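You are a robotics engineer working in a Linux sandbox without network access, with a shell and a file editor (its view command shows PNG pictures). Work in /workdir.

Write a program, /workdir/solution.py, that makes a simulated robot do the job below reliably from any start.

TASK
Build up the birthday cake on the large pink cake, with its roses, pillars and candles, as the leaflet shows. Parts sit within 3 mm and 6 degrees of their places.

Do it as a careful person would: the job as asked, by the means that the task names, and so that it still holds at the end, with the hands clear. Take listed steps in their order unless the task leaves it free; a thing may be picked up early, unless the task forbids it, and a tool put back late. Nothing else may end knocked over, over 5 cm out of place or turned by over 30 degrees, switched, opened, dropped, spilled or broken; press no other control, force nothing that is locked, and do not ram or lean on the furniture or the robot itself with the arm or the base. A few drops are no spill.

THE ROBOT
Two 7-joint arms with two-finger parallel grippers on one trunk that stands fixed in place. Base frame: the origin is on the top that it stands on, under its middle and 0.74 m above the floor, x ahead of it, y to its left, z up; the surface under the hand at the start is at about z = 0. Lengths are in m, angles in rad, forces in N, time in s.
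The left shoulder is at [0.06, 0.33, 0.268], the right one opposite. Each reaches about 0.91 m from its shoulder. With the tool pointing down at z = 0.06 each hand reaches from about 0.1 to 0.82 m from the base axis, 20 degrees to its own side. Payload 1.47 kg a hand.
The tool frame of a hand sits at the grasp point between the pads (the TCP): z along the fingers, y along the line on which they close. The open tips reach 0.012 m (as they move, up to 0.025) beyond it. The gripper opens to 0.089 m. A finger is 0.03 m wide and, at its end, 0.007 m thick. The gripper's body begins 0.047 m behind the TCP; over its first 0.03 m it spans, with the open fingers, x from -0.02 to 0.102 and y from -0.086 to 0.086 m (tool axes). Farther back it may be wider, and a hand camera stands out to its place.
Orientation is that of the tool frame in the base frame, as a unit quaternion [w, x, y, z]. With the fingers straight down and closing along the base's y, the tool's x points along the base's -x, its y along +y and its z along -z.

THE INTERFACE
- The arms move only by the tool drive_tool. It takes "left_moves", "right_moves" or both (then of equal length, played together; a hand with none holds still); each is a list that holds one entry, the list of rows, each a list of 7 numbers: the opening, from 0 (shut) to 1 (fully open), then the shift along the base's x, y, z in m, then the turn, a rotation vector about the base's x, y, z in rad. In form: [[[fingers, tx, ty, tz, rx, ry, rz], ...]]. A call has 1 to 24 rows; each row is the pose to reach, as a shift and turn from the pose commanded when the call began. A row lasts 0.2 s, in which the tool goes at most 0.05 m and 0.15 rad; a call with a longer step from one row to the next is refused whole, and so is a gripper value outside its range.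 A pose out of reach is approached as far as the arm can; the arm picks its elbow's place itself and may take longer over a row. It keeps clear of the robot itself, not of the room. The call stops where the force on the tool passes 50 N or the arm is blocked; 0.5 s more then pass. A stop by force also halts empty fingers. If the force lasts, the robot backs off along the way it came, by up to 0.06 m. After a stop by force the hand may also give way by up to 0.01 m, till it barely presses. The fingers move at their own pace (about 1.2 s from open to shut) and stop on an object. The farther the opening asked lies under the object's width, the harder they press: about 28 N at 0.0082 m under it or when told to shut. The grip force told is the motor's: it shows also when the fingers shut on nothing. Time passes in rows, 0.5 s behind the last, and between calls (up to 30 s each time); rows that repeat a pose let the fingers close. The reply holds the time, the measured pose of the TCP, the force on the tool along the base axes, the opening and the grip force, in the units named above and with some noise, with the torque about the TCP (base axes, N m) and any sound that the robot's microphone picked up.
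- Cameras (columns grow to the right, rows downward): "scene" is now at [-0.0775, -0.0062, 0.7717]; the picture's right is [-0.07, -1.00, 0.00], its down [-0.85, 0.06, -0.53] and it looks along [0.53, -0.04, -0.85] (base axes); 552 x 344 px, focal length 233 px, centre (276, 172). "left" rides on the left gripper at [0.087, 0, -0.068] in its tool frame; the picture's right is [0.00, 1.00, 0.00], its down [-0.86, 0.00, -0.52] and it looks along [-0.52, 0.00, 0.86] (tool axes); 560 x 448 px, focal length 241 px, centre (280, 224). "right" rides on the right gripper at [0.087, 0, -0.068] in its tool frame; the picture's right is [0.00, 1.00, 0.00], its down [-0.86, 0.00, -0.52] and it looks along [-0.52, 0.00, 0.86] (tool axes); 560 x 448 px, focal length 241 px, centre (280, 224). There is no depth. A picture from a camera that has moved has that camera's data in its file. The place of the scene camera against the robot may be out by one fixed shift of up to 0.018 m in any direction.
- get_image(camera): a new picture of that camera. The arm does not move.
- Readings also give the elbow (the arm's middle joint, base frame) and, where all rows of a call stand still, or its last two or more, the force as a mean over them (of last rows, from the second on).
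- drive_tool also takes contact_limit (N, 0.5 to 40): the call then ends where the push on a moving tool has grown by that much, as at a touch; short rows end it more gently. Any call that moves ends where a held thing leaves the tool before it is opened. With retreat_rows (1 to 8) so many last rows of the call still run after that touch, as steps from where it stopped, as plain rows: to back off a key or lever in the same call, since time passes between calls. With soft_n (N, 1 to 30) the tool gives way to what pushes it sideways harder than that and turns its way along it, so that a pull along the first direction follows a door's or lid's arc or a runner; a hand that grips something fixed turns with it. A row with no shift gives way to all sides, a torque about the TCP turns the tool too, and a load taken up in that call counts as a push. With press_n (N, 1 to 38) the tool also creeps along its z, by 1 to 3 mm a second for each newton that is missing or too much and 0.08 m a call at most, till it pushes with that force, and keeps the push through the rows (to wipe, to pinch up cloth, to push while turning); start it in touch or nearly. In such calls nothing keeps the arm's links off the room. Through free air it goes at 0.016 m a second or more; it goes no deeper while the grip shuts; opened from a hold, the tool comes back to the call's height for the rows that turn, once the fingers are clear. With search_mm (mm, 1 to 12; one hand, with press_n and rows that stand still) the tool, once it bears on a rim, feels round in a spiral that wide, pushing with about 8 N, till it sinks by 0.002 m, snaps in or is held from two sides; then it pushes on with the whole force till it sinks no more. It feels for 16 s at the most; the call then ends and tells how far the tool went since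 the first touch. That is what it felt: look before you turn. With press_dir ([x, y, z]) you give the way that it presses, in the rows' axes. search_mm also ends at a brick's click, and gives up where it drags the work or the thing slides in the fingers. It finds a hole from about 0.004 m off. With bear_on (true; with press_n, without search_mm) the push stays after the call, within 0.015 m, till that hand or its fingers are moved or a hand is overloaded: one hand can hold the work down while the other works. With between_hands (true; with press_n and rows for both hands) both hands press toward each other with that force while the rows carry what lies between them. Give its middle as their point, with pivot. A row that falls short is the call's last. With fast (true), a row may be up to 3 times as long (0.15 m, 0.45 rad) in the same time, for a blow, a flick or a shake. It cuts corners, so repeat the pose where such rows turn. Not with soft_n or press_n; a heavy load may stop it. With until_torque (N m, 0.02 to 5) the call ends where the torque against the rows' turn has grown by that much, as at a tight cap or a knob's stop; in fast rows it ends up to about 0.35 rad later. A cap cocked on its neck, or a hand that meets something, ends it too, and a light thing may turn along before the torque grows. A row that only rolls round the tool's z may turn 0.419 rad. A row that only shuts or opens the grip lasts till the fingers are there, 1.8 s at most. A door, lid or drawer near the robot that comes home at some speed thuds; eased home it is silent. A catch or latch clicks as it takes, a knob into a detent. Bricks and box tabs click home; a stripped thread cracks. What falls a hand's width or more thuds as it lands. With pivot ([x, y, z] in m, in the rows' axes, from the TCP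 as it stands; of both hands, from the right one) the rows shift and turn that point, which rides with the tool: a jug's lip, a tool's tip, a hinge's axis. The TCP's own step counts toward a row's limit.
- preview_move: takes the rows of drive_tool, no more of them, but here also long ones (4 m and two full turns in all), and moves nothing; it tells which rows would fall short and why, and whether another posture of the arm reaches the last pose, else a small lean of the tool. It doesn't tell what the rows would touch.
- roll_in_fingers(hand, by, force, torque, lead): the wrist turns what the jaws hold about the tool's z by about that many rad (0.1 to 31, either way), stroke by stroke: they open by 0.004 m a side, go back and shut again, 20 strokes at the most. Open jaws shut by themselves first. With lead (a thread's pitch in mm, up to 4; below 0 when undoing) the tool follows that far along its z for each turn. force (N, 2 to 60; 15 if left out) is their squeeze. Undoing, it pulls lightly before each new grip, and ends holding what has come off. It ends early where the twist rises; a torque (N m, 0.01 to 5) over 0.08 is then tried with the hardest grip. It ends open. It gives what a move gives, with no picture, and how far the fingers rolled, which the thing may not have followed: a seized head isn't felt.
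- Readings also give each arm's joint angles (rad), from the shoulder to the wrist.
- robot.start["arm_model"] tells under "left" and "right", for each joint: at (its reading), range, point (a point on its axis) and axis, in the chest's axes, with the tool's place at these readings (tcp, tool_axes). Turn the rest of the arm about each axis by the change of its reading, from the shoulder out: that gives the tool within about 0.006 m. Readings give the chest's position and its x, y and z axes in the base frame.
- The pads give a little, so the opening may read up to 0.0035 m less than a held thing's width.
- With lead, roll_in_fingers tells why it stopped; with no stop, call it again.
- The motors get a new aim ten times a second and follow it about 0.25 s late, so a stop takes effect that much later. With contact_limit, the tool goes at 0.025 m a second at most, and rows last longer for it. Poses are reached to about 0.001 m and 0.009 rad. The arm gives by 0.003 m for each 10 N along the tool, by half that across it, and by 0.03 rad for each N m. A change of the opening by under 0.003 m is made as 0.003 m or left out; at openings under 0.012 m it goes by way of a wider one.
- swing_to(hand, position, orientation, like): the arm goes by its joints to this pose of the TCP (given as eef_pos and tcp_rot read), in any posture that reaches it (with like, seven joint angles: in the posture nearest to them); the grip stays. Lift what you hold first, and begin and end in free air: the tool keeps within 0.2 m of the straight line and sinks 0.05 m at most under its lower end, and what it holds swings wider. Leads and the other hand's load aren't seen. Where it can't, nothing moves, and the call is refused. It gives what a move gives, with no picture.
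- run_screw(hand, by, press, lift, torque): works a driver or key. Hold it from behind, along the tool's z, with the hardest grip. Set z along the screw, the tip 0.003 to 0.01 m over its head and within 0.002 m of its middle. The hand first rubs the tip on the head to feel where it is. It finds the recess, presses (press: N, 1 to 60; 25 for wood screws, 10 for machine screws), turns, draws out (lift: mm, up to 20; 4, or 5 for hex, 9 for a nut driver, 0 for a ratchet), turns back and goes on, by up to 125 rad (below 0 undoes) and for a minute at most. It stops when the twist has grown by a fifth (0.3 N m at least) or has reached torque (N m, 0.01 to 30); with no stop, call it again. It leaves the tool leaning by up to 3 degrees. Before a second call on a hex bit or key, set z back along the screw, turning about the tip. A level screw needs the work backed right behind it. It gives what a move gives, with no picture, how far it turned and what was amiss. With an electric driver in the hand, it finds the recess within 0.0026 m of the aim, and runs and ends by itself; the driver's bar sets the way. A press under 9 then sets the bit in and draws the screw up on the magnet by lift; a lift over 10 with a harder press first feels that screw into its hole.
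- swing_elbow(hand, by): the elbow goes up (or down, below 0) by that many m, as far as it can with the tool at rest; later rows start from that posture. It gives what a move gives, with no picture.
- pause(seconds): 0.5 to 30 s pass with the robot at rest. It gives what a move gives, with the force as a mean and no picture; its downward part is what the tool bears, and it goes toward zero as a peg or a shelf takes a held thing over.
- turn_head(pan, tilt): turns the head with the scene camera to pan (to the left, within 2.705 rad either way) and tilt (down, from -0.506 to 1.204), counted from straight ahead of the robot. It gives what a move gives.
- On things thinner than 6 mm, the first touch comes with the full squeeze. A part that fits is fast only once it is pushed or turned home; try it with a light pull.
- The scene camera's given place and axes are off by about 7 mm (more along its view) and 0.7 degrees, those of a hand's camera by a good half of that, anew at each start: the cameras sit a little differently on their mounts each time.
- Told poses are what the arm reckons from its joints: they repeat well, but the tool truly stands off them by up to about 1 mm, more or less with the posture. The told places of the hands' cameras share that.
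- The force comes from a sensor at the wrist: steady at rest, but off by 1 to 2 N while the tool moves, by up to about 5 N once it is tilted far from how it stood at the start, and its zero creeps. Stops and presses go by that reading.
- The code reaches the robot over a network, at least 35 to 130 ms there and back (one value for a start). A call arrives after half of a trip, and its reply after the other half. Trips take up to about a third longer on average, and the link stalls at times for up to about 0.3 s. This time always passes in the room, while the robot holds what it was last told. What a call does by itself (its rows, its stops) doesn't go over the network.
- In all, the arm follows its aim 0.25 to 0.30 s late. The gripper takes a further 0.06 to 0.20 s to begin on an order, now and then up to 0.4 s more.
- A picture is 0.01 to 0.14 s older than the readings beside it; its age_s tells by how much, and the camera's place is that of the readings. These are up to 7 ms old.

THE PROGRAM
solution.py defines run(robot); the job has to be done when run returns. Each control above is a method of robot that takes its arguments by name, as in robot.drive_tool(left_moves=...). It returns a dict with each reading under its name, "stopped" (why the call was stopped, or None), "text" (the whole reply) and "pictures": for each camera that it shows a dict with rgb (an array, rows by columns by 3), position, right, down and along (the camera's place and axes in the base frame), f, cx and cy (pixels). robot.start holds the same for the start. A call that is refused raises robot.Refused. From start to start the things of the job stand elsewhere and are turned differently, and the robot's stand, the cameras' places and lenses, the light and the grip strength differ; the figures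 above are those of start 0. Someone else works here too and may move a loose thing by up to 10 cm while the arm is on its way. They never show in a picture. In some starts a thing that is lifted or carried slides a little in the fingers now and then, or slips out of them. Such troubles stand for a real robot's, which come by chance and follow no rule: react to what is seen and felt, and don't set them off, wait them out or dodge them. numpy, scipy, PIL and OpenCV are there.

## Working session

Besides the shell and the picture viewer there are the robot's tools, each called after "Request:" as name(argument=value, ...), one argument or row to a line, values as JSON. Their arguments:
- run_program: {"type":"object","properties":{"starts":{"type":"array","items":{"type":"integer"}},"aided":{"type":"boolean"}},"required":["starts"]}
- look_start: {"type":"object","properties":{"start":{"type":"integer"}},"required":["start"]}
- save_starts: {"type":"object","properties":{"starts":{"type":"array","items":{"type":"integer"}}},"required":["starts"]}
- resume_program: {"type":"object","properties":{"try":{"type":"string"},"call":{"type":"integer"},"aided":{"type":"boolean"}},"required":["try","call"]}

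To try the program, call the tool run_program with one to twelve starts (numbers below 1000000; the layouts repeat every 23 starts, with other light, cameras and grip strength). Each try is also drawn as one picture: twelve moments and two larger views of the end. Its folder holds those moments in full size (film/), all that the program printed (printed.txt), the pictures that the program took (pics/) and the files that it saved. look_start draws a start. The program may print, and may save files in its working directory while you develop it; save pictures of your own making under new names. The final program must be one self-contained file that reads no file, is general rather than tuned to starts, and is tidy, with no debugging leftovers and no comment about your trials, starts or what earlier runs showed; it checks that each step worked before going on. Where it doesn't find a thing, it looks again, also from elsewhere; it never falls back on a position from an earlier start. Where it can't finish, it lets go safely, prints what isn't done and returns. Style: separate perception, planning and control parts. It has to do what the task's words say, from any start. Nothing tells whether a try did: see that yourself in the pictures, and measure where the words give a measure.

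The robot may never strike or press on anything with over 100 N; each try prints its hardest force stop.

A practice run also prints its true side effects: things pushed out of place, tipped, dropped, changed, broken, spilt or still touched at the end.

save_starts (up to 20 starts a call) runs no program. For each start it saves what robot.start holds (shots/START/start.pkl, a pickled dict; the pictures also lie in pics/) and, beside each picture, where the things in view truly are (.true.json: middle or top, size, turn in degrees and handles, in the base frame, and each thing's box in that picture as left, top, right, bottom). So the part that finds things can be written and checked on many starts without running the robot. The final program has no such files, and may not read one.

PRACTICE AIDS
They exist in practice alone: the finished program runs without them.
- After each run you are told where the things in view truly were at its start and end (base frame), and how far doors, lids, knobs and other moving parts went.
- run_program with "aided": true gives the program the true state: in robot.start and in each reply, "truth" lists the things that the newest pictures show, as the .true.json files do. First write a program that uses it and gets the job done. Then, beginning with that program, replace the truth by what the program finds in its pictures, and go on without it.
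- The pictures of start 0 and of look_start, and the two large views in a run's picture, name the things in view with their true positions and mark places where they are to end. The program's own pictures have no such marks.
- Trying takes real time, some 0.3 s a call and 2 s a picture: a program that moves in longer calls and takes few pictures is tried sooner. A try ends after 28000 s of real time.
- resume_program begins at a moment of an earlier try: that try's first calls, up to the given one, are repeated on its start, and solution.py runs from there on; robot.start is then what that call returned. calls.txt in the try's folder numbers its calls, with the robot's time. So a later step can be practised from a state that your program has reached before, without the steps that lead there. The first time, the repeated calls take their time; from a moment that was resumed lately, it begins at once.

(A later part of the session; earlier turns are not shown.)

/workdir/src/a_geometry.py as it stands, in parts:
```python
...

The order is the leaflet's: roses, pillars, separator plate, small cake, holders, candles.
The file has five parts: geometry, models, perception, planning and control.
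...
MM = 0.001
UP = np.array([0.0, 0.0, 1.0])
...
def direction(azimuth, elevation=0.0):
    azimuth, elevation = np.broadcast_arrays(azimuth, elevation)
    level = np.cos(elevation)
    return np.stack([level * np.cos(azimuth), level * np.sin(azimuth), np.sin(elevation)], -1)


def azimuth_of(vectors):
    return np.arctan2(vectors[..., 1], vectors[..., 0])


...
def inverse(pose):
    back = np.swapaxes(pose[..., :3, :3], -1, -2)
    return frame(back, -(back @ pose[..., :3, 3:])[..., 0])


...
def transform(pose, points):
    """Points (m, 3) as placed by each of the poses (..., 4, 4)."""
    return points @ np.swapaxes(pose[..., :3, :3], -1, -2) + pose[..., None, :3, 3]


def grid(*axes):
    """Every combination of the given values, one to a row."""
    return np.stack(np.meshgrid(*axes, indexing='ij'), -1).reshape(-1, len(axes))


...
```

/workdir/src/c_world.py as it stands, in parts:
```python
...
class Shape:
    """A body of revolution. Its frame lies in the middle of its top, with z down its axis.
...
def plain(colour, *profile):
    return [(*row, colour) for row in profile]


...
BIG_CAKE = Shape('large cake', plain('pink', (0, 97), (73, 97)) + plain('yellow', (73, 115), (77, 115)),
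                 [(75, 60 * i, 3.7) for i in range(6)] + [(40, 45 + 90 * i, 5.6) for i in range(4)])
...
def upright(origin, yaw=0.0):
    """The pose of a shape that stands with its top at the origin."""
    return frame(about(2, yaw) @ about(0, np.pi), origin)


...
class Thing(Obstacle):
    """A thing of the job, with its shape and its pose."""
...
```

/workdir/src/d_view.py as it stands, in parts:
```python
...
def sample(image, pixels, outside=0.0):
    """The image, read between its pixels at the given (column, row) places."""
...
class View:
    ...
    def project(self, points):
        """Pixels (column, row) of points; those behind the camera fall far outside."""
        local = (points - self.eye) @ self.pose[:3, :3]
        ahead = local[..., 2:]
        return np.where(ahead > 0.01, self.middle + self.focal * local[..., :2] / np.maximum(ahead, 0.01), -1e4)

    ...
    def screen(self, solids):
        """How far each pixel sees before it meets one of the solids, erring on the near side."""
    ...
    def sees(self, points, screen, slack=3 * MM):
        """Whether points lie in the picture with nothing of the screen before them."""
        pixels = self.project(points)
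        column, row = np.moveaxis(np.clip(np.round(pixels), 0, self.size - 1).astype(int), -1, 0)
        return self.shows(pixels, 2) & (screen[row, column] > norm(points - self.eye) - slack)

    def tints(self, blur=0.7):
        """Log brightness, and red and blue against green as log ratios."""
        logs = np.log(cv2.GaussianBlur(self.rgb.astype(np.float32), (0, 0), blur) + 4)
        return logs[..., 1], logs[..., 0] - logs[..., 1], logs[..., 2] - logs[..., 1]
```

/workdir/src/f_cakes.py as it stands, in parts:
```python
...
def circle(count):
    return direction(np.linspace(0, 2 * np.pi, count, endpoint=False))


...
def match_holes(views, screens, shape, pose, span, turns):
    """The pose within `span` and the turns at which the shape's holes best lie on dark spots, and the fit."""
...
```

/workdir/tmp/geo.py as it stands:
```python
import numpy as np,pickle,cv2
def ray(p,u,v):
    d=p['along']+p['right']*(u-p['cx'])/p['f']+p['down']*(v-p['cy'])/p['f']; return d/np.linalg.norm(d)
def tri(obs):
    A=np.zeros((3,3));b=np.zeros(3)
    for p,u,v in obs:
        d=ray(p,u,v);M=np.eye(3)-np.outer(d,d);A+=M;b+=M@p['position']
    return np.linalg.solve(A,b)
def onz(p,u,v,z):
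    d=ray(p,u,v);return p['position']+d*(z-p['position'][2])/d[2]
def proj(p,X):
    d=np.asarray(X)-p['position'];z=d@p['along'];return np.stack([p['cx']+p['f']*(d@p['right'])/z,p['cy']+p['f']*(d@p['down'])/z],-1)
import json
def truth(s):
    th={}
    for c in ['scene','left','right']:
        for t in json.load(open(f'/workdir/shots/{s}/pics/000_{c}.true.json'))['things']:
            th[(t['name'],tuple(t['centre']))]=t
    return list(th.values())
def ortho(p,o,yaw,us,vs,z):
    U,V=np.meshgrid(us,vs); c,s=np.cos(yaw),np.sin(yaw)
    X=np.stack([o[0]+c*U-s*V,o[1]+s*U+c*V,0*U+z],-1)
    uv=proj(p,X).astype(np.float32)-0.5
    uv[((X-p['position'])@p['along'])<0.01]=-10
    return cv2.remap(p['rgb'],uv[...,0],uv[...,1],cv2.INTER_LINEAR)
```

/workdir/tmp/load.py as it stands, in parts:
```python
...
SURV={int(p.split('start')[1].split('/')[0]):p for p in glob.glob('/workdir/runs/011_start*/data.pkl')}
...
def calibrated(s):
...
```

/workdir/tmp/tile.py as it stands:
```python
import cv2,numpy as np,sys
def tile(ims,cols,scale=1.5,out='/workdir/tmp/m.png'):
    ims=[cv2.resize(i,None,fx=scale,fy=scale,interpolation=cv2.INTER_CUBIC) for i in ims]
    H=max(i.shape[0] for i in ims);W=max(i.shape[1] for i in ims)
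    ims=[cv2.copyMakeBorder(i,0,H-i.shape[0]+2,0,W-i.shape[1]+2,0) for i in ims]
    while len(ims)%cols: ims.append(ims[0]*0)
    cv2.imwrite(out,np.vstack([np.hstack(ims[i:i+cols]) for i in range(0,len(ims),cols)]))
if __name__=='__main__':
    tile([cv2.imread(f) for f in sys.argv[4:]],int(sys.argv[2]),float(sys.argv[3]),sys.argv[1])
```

View /workdir/tmp/m.png

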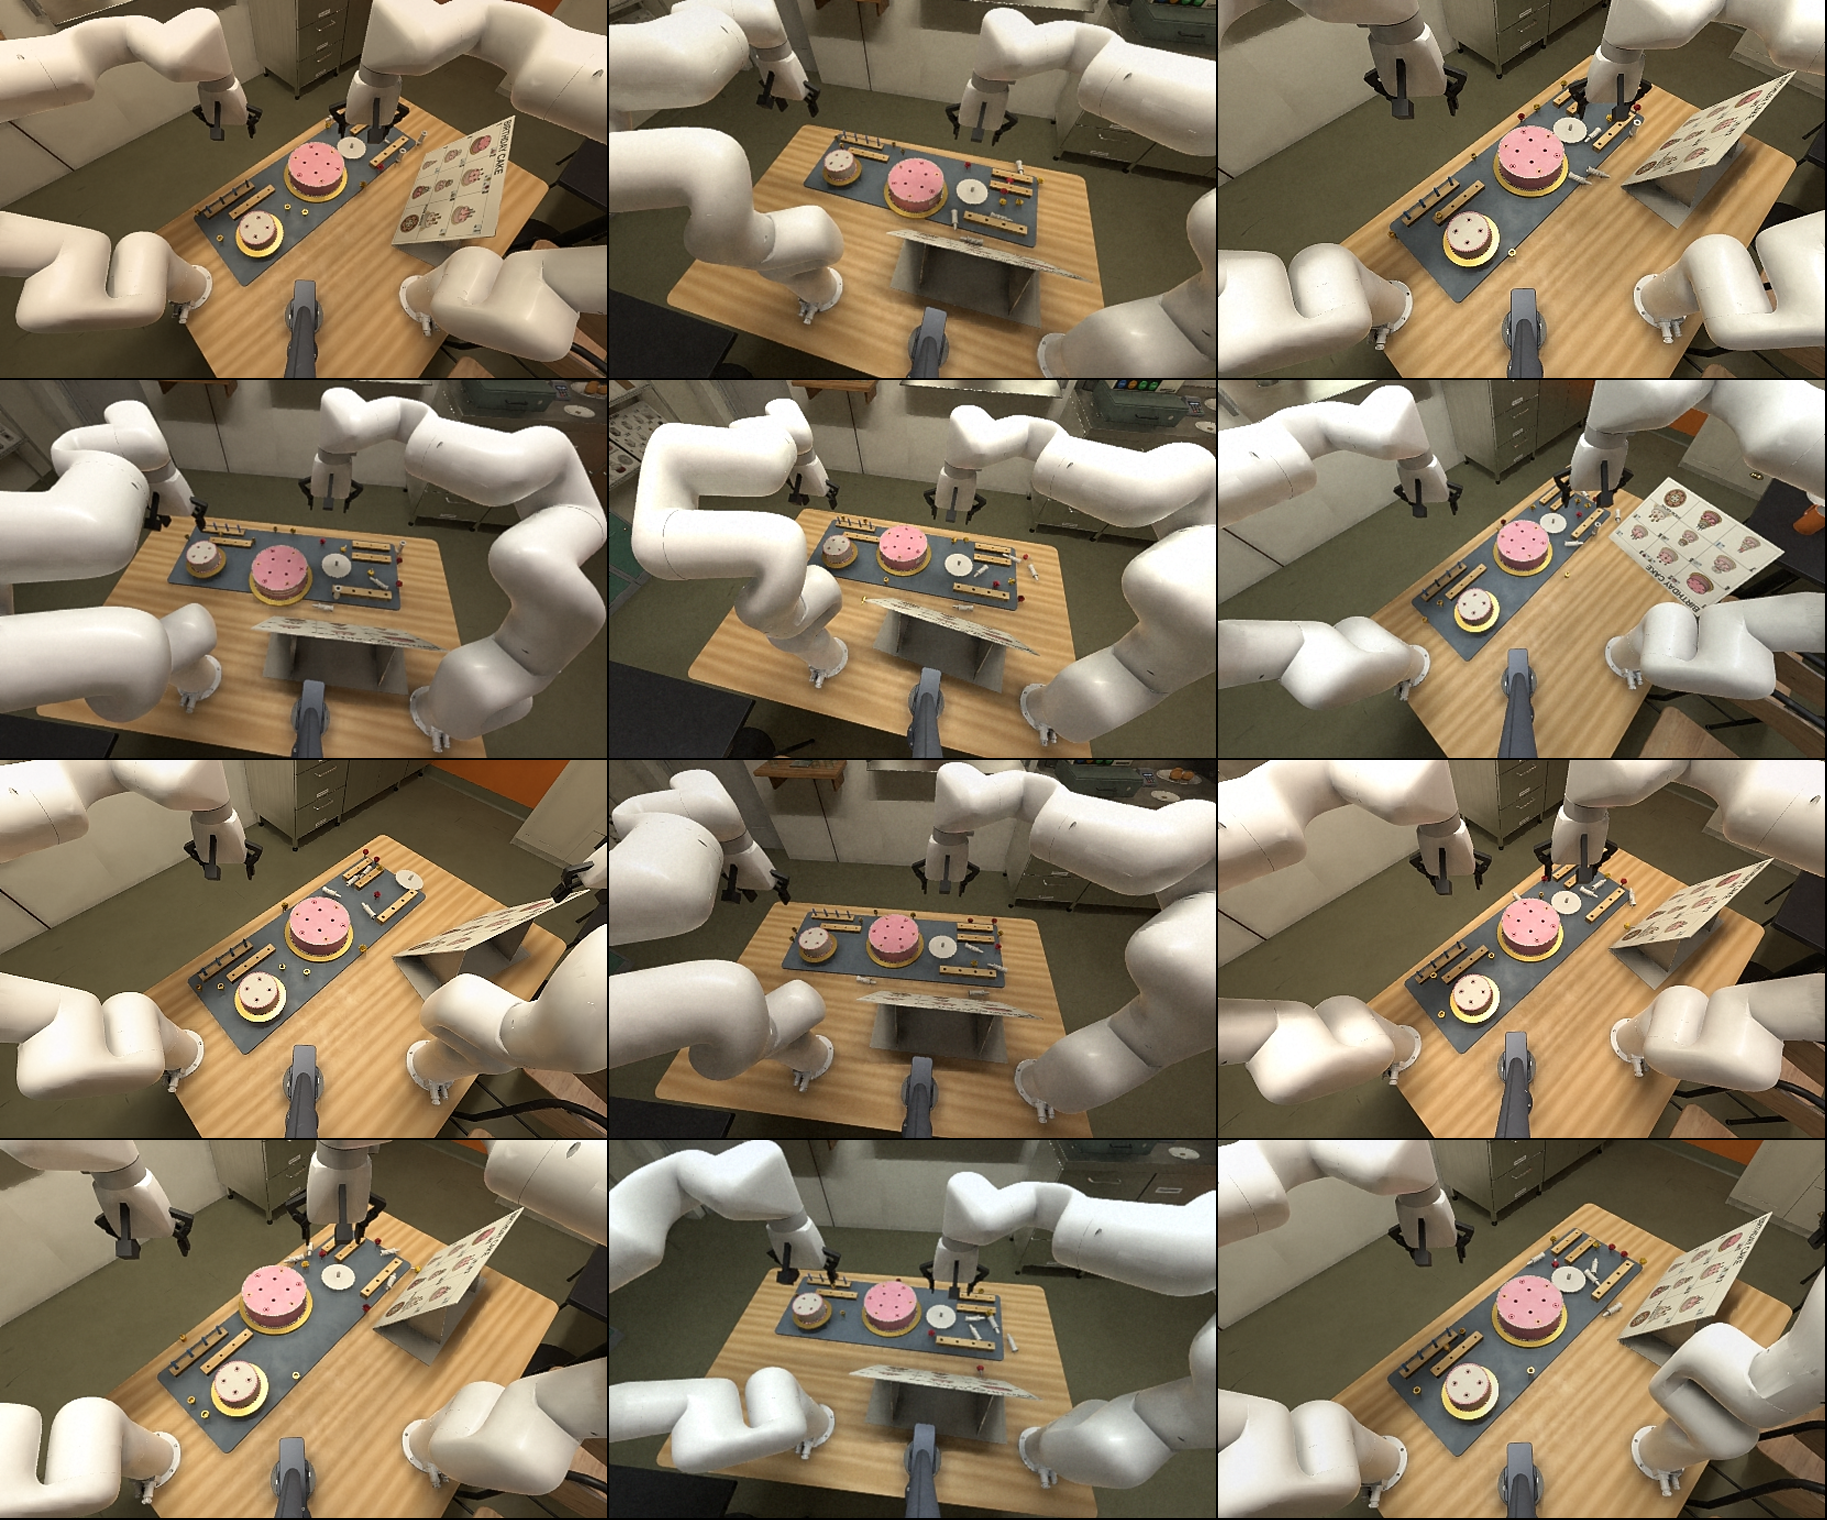

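```bash
cd /workdir; cat > tmp/t6.py <<'E'
exec(open('/workdir/tmp/load.py').read())
def uv(rows): return [(np.hypot(u,v),np.degrees(np.arctan2(v,u)),b) for u,v,b in rows]
H=[(u,v,3.7) for v in(105,45) for u in(-375,-320,-265)]+[(u,-115,5.6) for u in(-365,-310,-255,-200)]+[(u,50,3.7) for u in (170,215,260,305)]
B=Shape('board',plain('x',(0,1),(1,1)),uv(H))
M={0.032:[],0.01:[]}
for s in sorted(SURV):
    d=calibrated(s); V=d['hand']; S=[v.screen(v.robot) for v in V]; t=time.time()
    m=d['mat']; p0=upright(np.r_[m[:2,3],0.032],azimuth_of(m[:3,0]))
    pose,fit=match_holes(V,S,B,p0,0.05,np.radians(np.r_[np.arange(-5,5.1,0.2),180+np.arange(-5,5.1,0.2)]))
    sc=[x for x in d['truth'] if 'small' in x['name']]
    bd=[x for x in d['truth'] if 'board' in x['name']]
    cd=np.array([x['centre'] for x in d['truth'] if 'twist' in x['name']]+[[0,0,0]])
    print(s,round(fit,3),pose[:2,3],np.degrees(azimuth_of(pose[:3,0])).round(1),[(x['centre'],x['yaw']) for x in bd],[(transform(inverse(pose),np.array([x['centre']]))[0,:2],x['yaw']) for x in sc],(transform(inverse(pose),cd)[:-1,:2]*1000).round().tolist())
    U,W=np.arange(-450,451)*MM,np.arange(-180,181)*MM
    for z in M:
        c=transform(pose,grid(U,W,[0.032-z])).reshape(len(U),-1,3)
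        st=np.array([np.where(v.sees(c,sn)[...,None],sample(v.rgb.astype(np.float32),v.project(c)),np.nan) for v,sn in zip(V[:10],S)])
        M[z].append(np.nanmedian(st,0))
ims=[np.nan_to_num(np.nanmedian(M[z],0)).transpose(1,0,2)[:,:,::-1].astype(np.uint8).copy() for z in M]
np.save('tmp/mos.npy',ims)
tile(ims,1,1.6)
E
python3 tmp/t6.py 2>&1 | grep -v -i warn
```

```text
  M[z].append(np.nanmedian(st,0))
0 0.27 [ 0.4603 -0.0137] 133.5 [] [(array([ 0.2911, -0.0646]), 134.0)] [[216.0, 111.0], [266.0, 110.0], [316.0, 110.0]]
1 0.306 [ 0.4677 -0.0177] 134.0 [] [(array([ 0.2905, -0.0652]), 134.0)] [[216.0, 110.0], [266.0, 110.0], [316.0, 110.0]]
2 0.298 [0.5209 0.1482] 87.9 [([0.517, 0.149, 0.023], 88.0)] [(array([ 0.2907, -0.0636]), 88.0)] [[215.0, 111.0], [265.0, 111.0]]
3 0.286 [ 0.467  -0.0283] 135.0 [] [(array([ 0.2901, -0.0648]), 135.0)] [[216.0, 110.0]]
4 0.301 [0.509 0.15 ] 90.0 [([0.505, 0.15, 0.023], 90.0)] [(array([ 0.29 , -0.064]), 90.0)] [[215.0, 111.0]]
6 0.283 [0.5099 0.1495] 90.1 [([0.505, 0.15, 0.023], 90.0)] [(array([ 0.2906, -0.0644]), 90.0)] [[215.0, 110.0]]
7 0.291 [ 0.4713 -0.0284] 135.3 [] [(array([ 0.2908, -0.0662]), 135.0)] [[216.0, 109.0], [267.0, 108.0], [317.0, 108.0]]
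9 0.287 [ 0.4677 -0.029 ] 135.2 [] [(array([ 0.2913, -0.0638]), 135.0)] [[216.0, 111.0], [266.0, 111.0], [315.0, 111.0]]
11 0.248 [0.5072 0.1445] 90.3 [([0.502, 0.144, 0.023], 90.0)] [(array([ 0.2898, -0.0647]), 90.0)] [[215.0, 110.0], [265.0, 110.0], [315.0, 110.0]]
13 0.301 [ 0.4317 -0.0519] 132.5 [([0.428, -0.055, 0.023], 132.0)] [(array([ 0.2906, -0.0642]), 132.0)] [[215.0, 110.0], [265.0, 110.0], [315.0, 110.0]]
18 0.255 [ 0.467  -0.0283] 135.0 [] [(array([ 0.2901, -0.0648]), 135.0)] [[216.0, 110.0], [265.0, 110.0]]
19 0.302 [0.5022 0.1597] 87.9 [([0.497, 0.161, 0.023], 88.0)] [(array([ 0.2901, -0.0649]), 88.0)] [[215.0, 110.0], [266.0, 110.0]]
```

View /workdir/tmp/m.png

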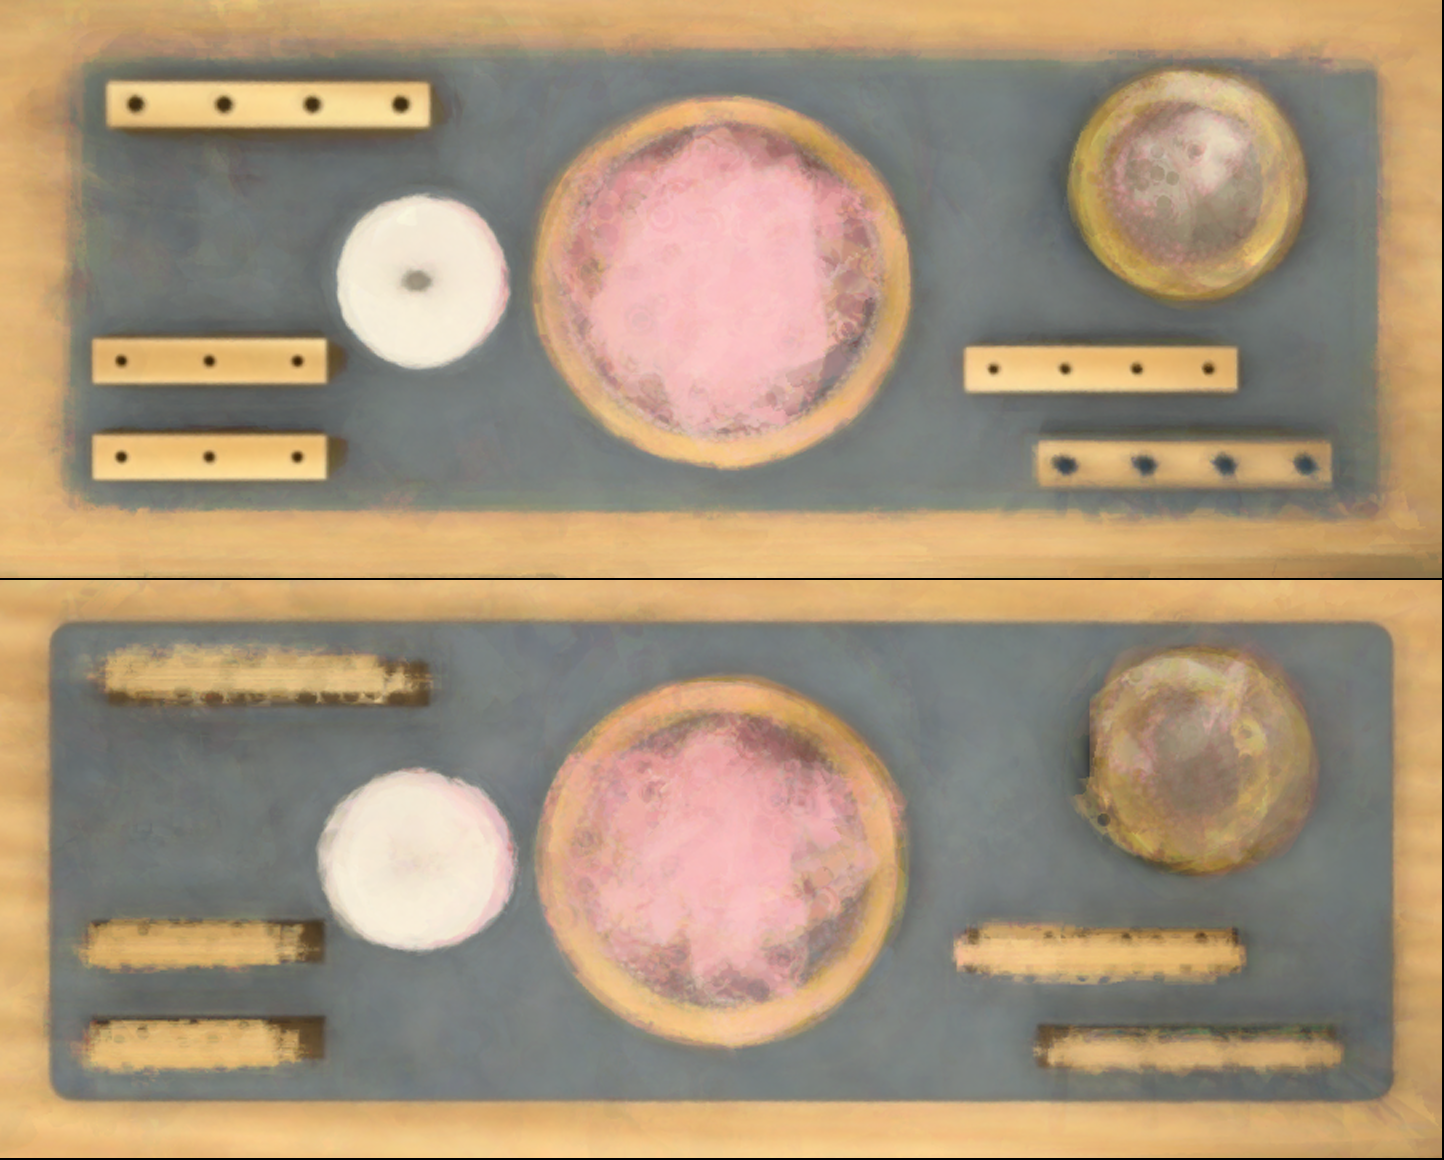

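```bash
cd /workdir; cat > tmp/t7.py <<'E'
exec(open('/workdir/tmp/load.py').read())
import matplotlib; matplotlib.use('Agg'); import matplotlib.pyplot as plt
E
python3 tmp/t7.py 2>&1 | tail -1; cat > tmp/t7.py <<'E'
exec(open('/workdir/tmp/load.py').read())
C={}
for s in sorted(SURV):
    d=calibrated(s); V=d['hand']
    for v in V:
        sn=v.screen(v.robot+Thing(BIG_CAKE,d['cake']).solids); T=np.dstack(v.tints(0.5))
        def add(k,P):
            ok=v.sees(P,sn); C.setdefault(k,[]).append(sample(T,v.project(P))[ok]) if ok.any() else 0
        for t in d['truth']:
            c=np.array(t['centre']); n=t['name']
            if t['tilt']<5 and 'rose' in n: add(n,c+[0,0,.01]+grid(*[[-.004,0,.004]]*3))
            if t['tilt']<5 and 'holder' in n: add(n,c+[0,0,.009]+grid(*[[-.004,0,.004]]*3))
            if 'pillar' in n: add(n,c+grid(*[[-.003,0,.003]]*3))
            if 'twist' in n: add(n,c+grid([0],[0],np.linspace(0,.022,9)))
            if 'plate' in n: add(n,c+[0,0,-.005]+circle(12)*.035)
            if 'leaflet' in n:
                f=direction(np.radians(t['yaw']-90)); o=np.r_[c[:2],0]+f*.0965; up=UP*.8926-f*.4509
                if (v.eye-o)@(f*.8926+UP*.4509)>0.05: add('paper',o+grid(np.linspace(-.2,.2,12),np.linspace(.01,.29,9))@np.array([np.cross(UP,f),up]))
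        add('wood',transform(d['mat'],grid(np.linspace(-.3,.3,12),[-.19,.19],[-.01])))
        add('pink',transform(d['cake'],circle(12)*.058))
cols={'red sugar rose':(0,0,255),'yellow sugar rose':(0,200,255),'gold candle holder':(0,128,0),'spiked cake pillar':(128,128,128),'blue twist candle':(255,0,0),'separator plate':(0,0,0),'paper':(255,200,0),'wood':(30,70,140),'pink':(255,0,255)}
A=np.full((700,900,3),255,np.uint8);B=A.copy()
for k,c in cols.items():
    X=np.vstack(C[k]); print(k,len(X),np.percentile(X,[5,25,50,75,95],axis=0).T.round(2).tolist())
    for l,r,b in X[np.random.permutation(len(X))[:1500]]:
        cv2.circle(A,(int(300+r*350),int(200-b*280)),1,c,-1); cv2.circle(B,(int((l-2.5)*280),int(200-b*280)),1,c,-1)
for r in np.arange(-.8,1.7,.2): cv2.putText(A,f'{r:.1f}',(int(290+r*350),695),0,.4,0)
for b in np.arange(-1.6,.7,.2): cv2.putText(A,f'{b:.1f}',(0,int(204-b*280)),0,.4,0)
for l in np.arange(2.6,5.7,.2): cv2.putText(B,f'{l:.1f}',(int((l-2.5)*280-10),695),0,.4,0)
tile([A,B],2,1)
E
python3 tmp/t7.py
```

```text
ModuleNotFoundError: No module named 'matplotlib'
red sugar rose 8948 [[3.1, 3.55, 3.74, 3.9, 4.12], [0.99, 1.14, 1.24, 1.35, 1.67], [-0.1, 0.08, 0.11, 0.15, 0.23]]
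yellow sugar rose 8927 [[4.56, 4.8, 4.93, 5.04, 5.19], [0.14, 0.22, 0.25, 0.28, 0.33], [-1.87, -1.51, -1.33, -1.17, -0.95]]
gold candle holder 8780 [[3.98, 4.38, 4.62, 5.02, 5.47], [0.02, 0.15, 0.23, 0.32, 0.47], [-1.75, -1.0, -0.77, -0.6, -0.14]]
spiked cake pillar 14472 [[4.74, 5.09, 5.32, 5.44, 5.54], [-0.07, 0.03, 0.05, 0.07, 0.14], [-0.23, -0.15, -0.12, -0.09, -0.03]]
blue twist candle 2709 [[4.24, 4.48, 4.61, 4.73, 4.9], [-0.48, -0.37, -0.28, -0.18, -0.03], [0.04, 0.15, 0.22, 0.26, 0.32]]
separator plate 1775 [[5.36, 5.46, 5.51, 5.55, 5.56], [-0.09, 0.0, 0.02, 0.04, 0.06], [-0.14, -0.11, -0.08, -0.05, -0.0]]
paper 2055 [[4.49, 5.05, 5.21, 5.33, 5.48], [-0.08, 0.02, 0.05, 0.08, 0.24], [-0.31, -0.17, -0.15, -0.12, -0.06]]
wood 3407 [[4.91, 5.14, 5.25, 5.33, 5.44], [0.07, 0.16, 0.2, 0.23, 0.26], [-0.48, -0.43, -0.39, -0.35, -0.27]]
pink 1321 [[4.98, 5.17, 5.28, 5.36, 5.47], [0.08, 0.18, 0.26, 0.33, 0.4], [-0.04, -0.02, -0.0, 0.01, 0.05]]
```

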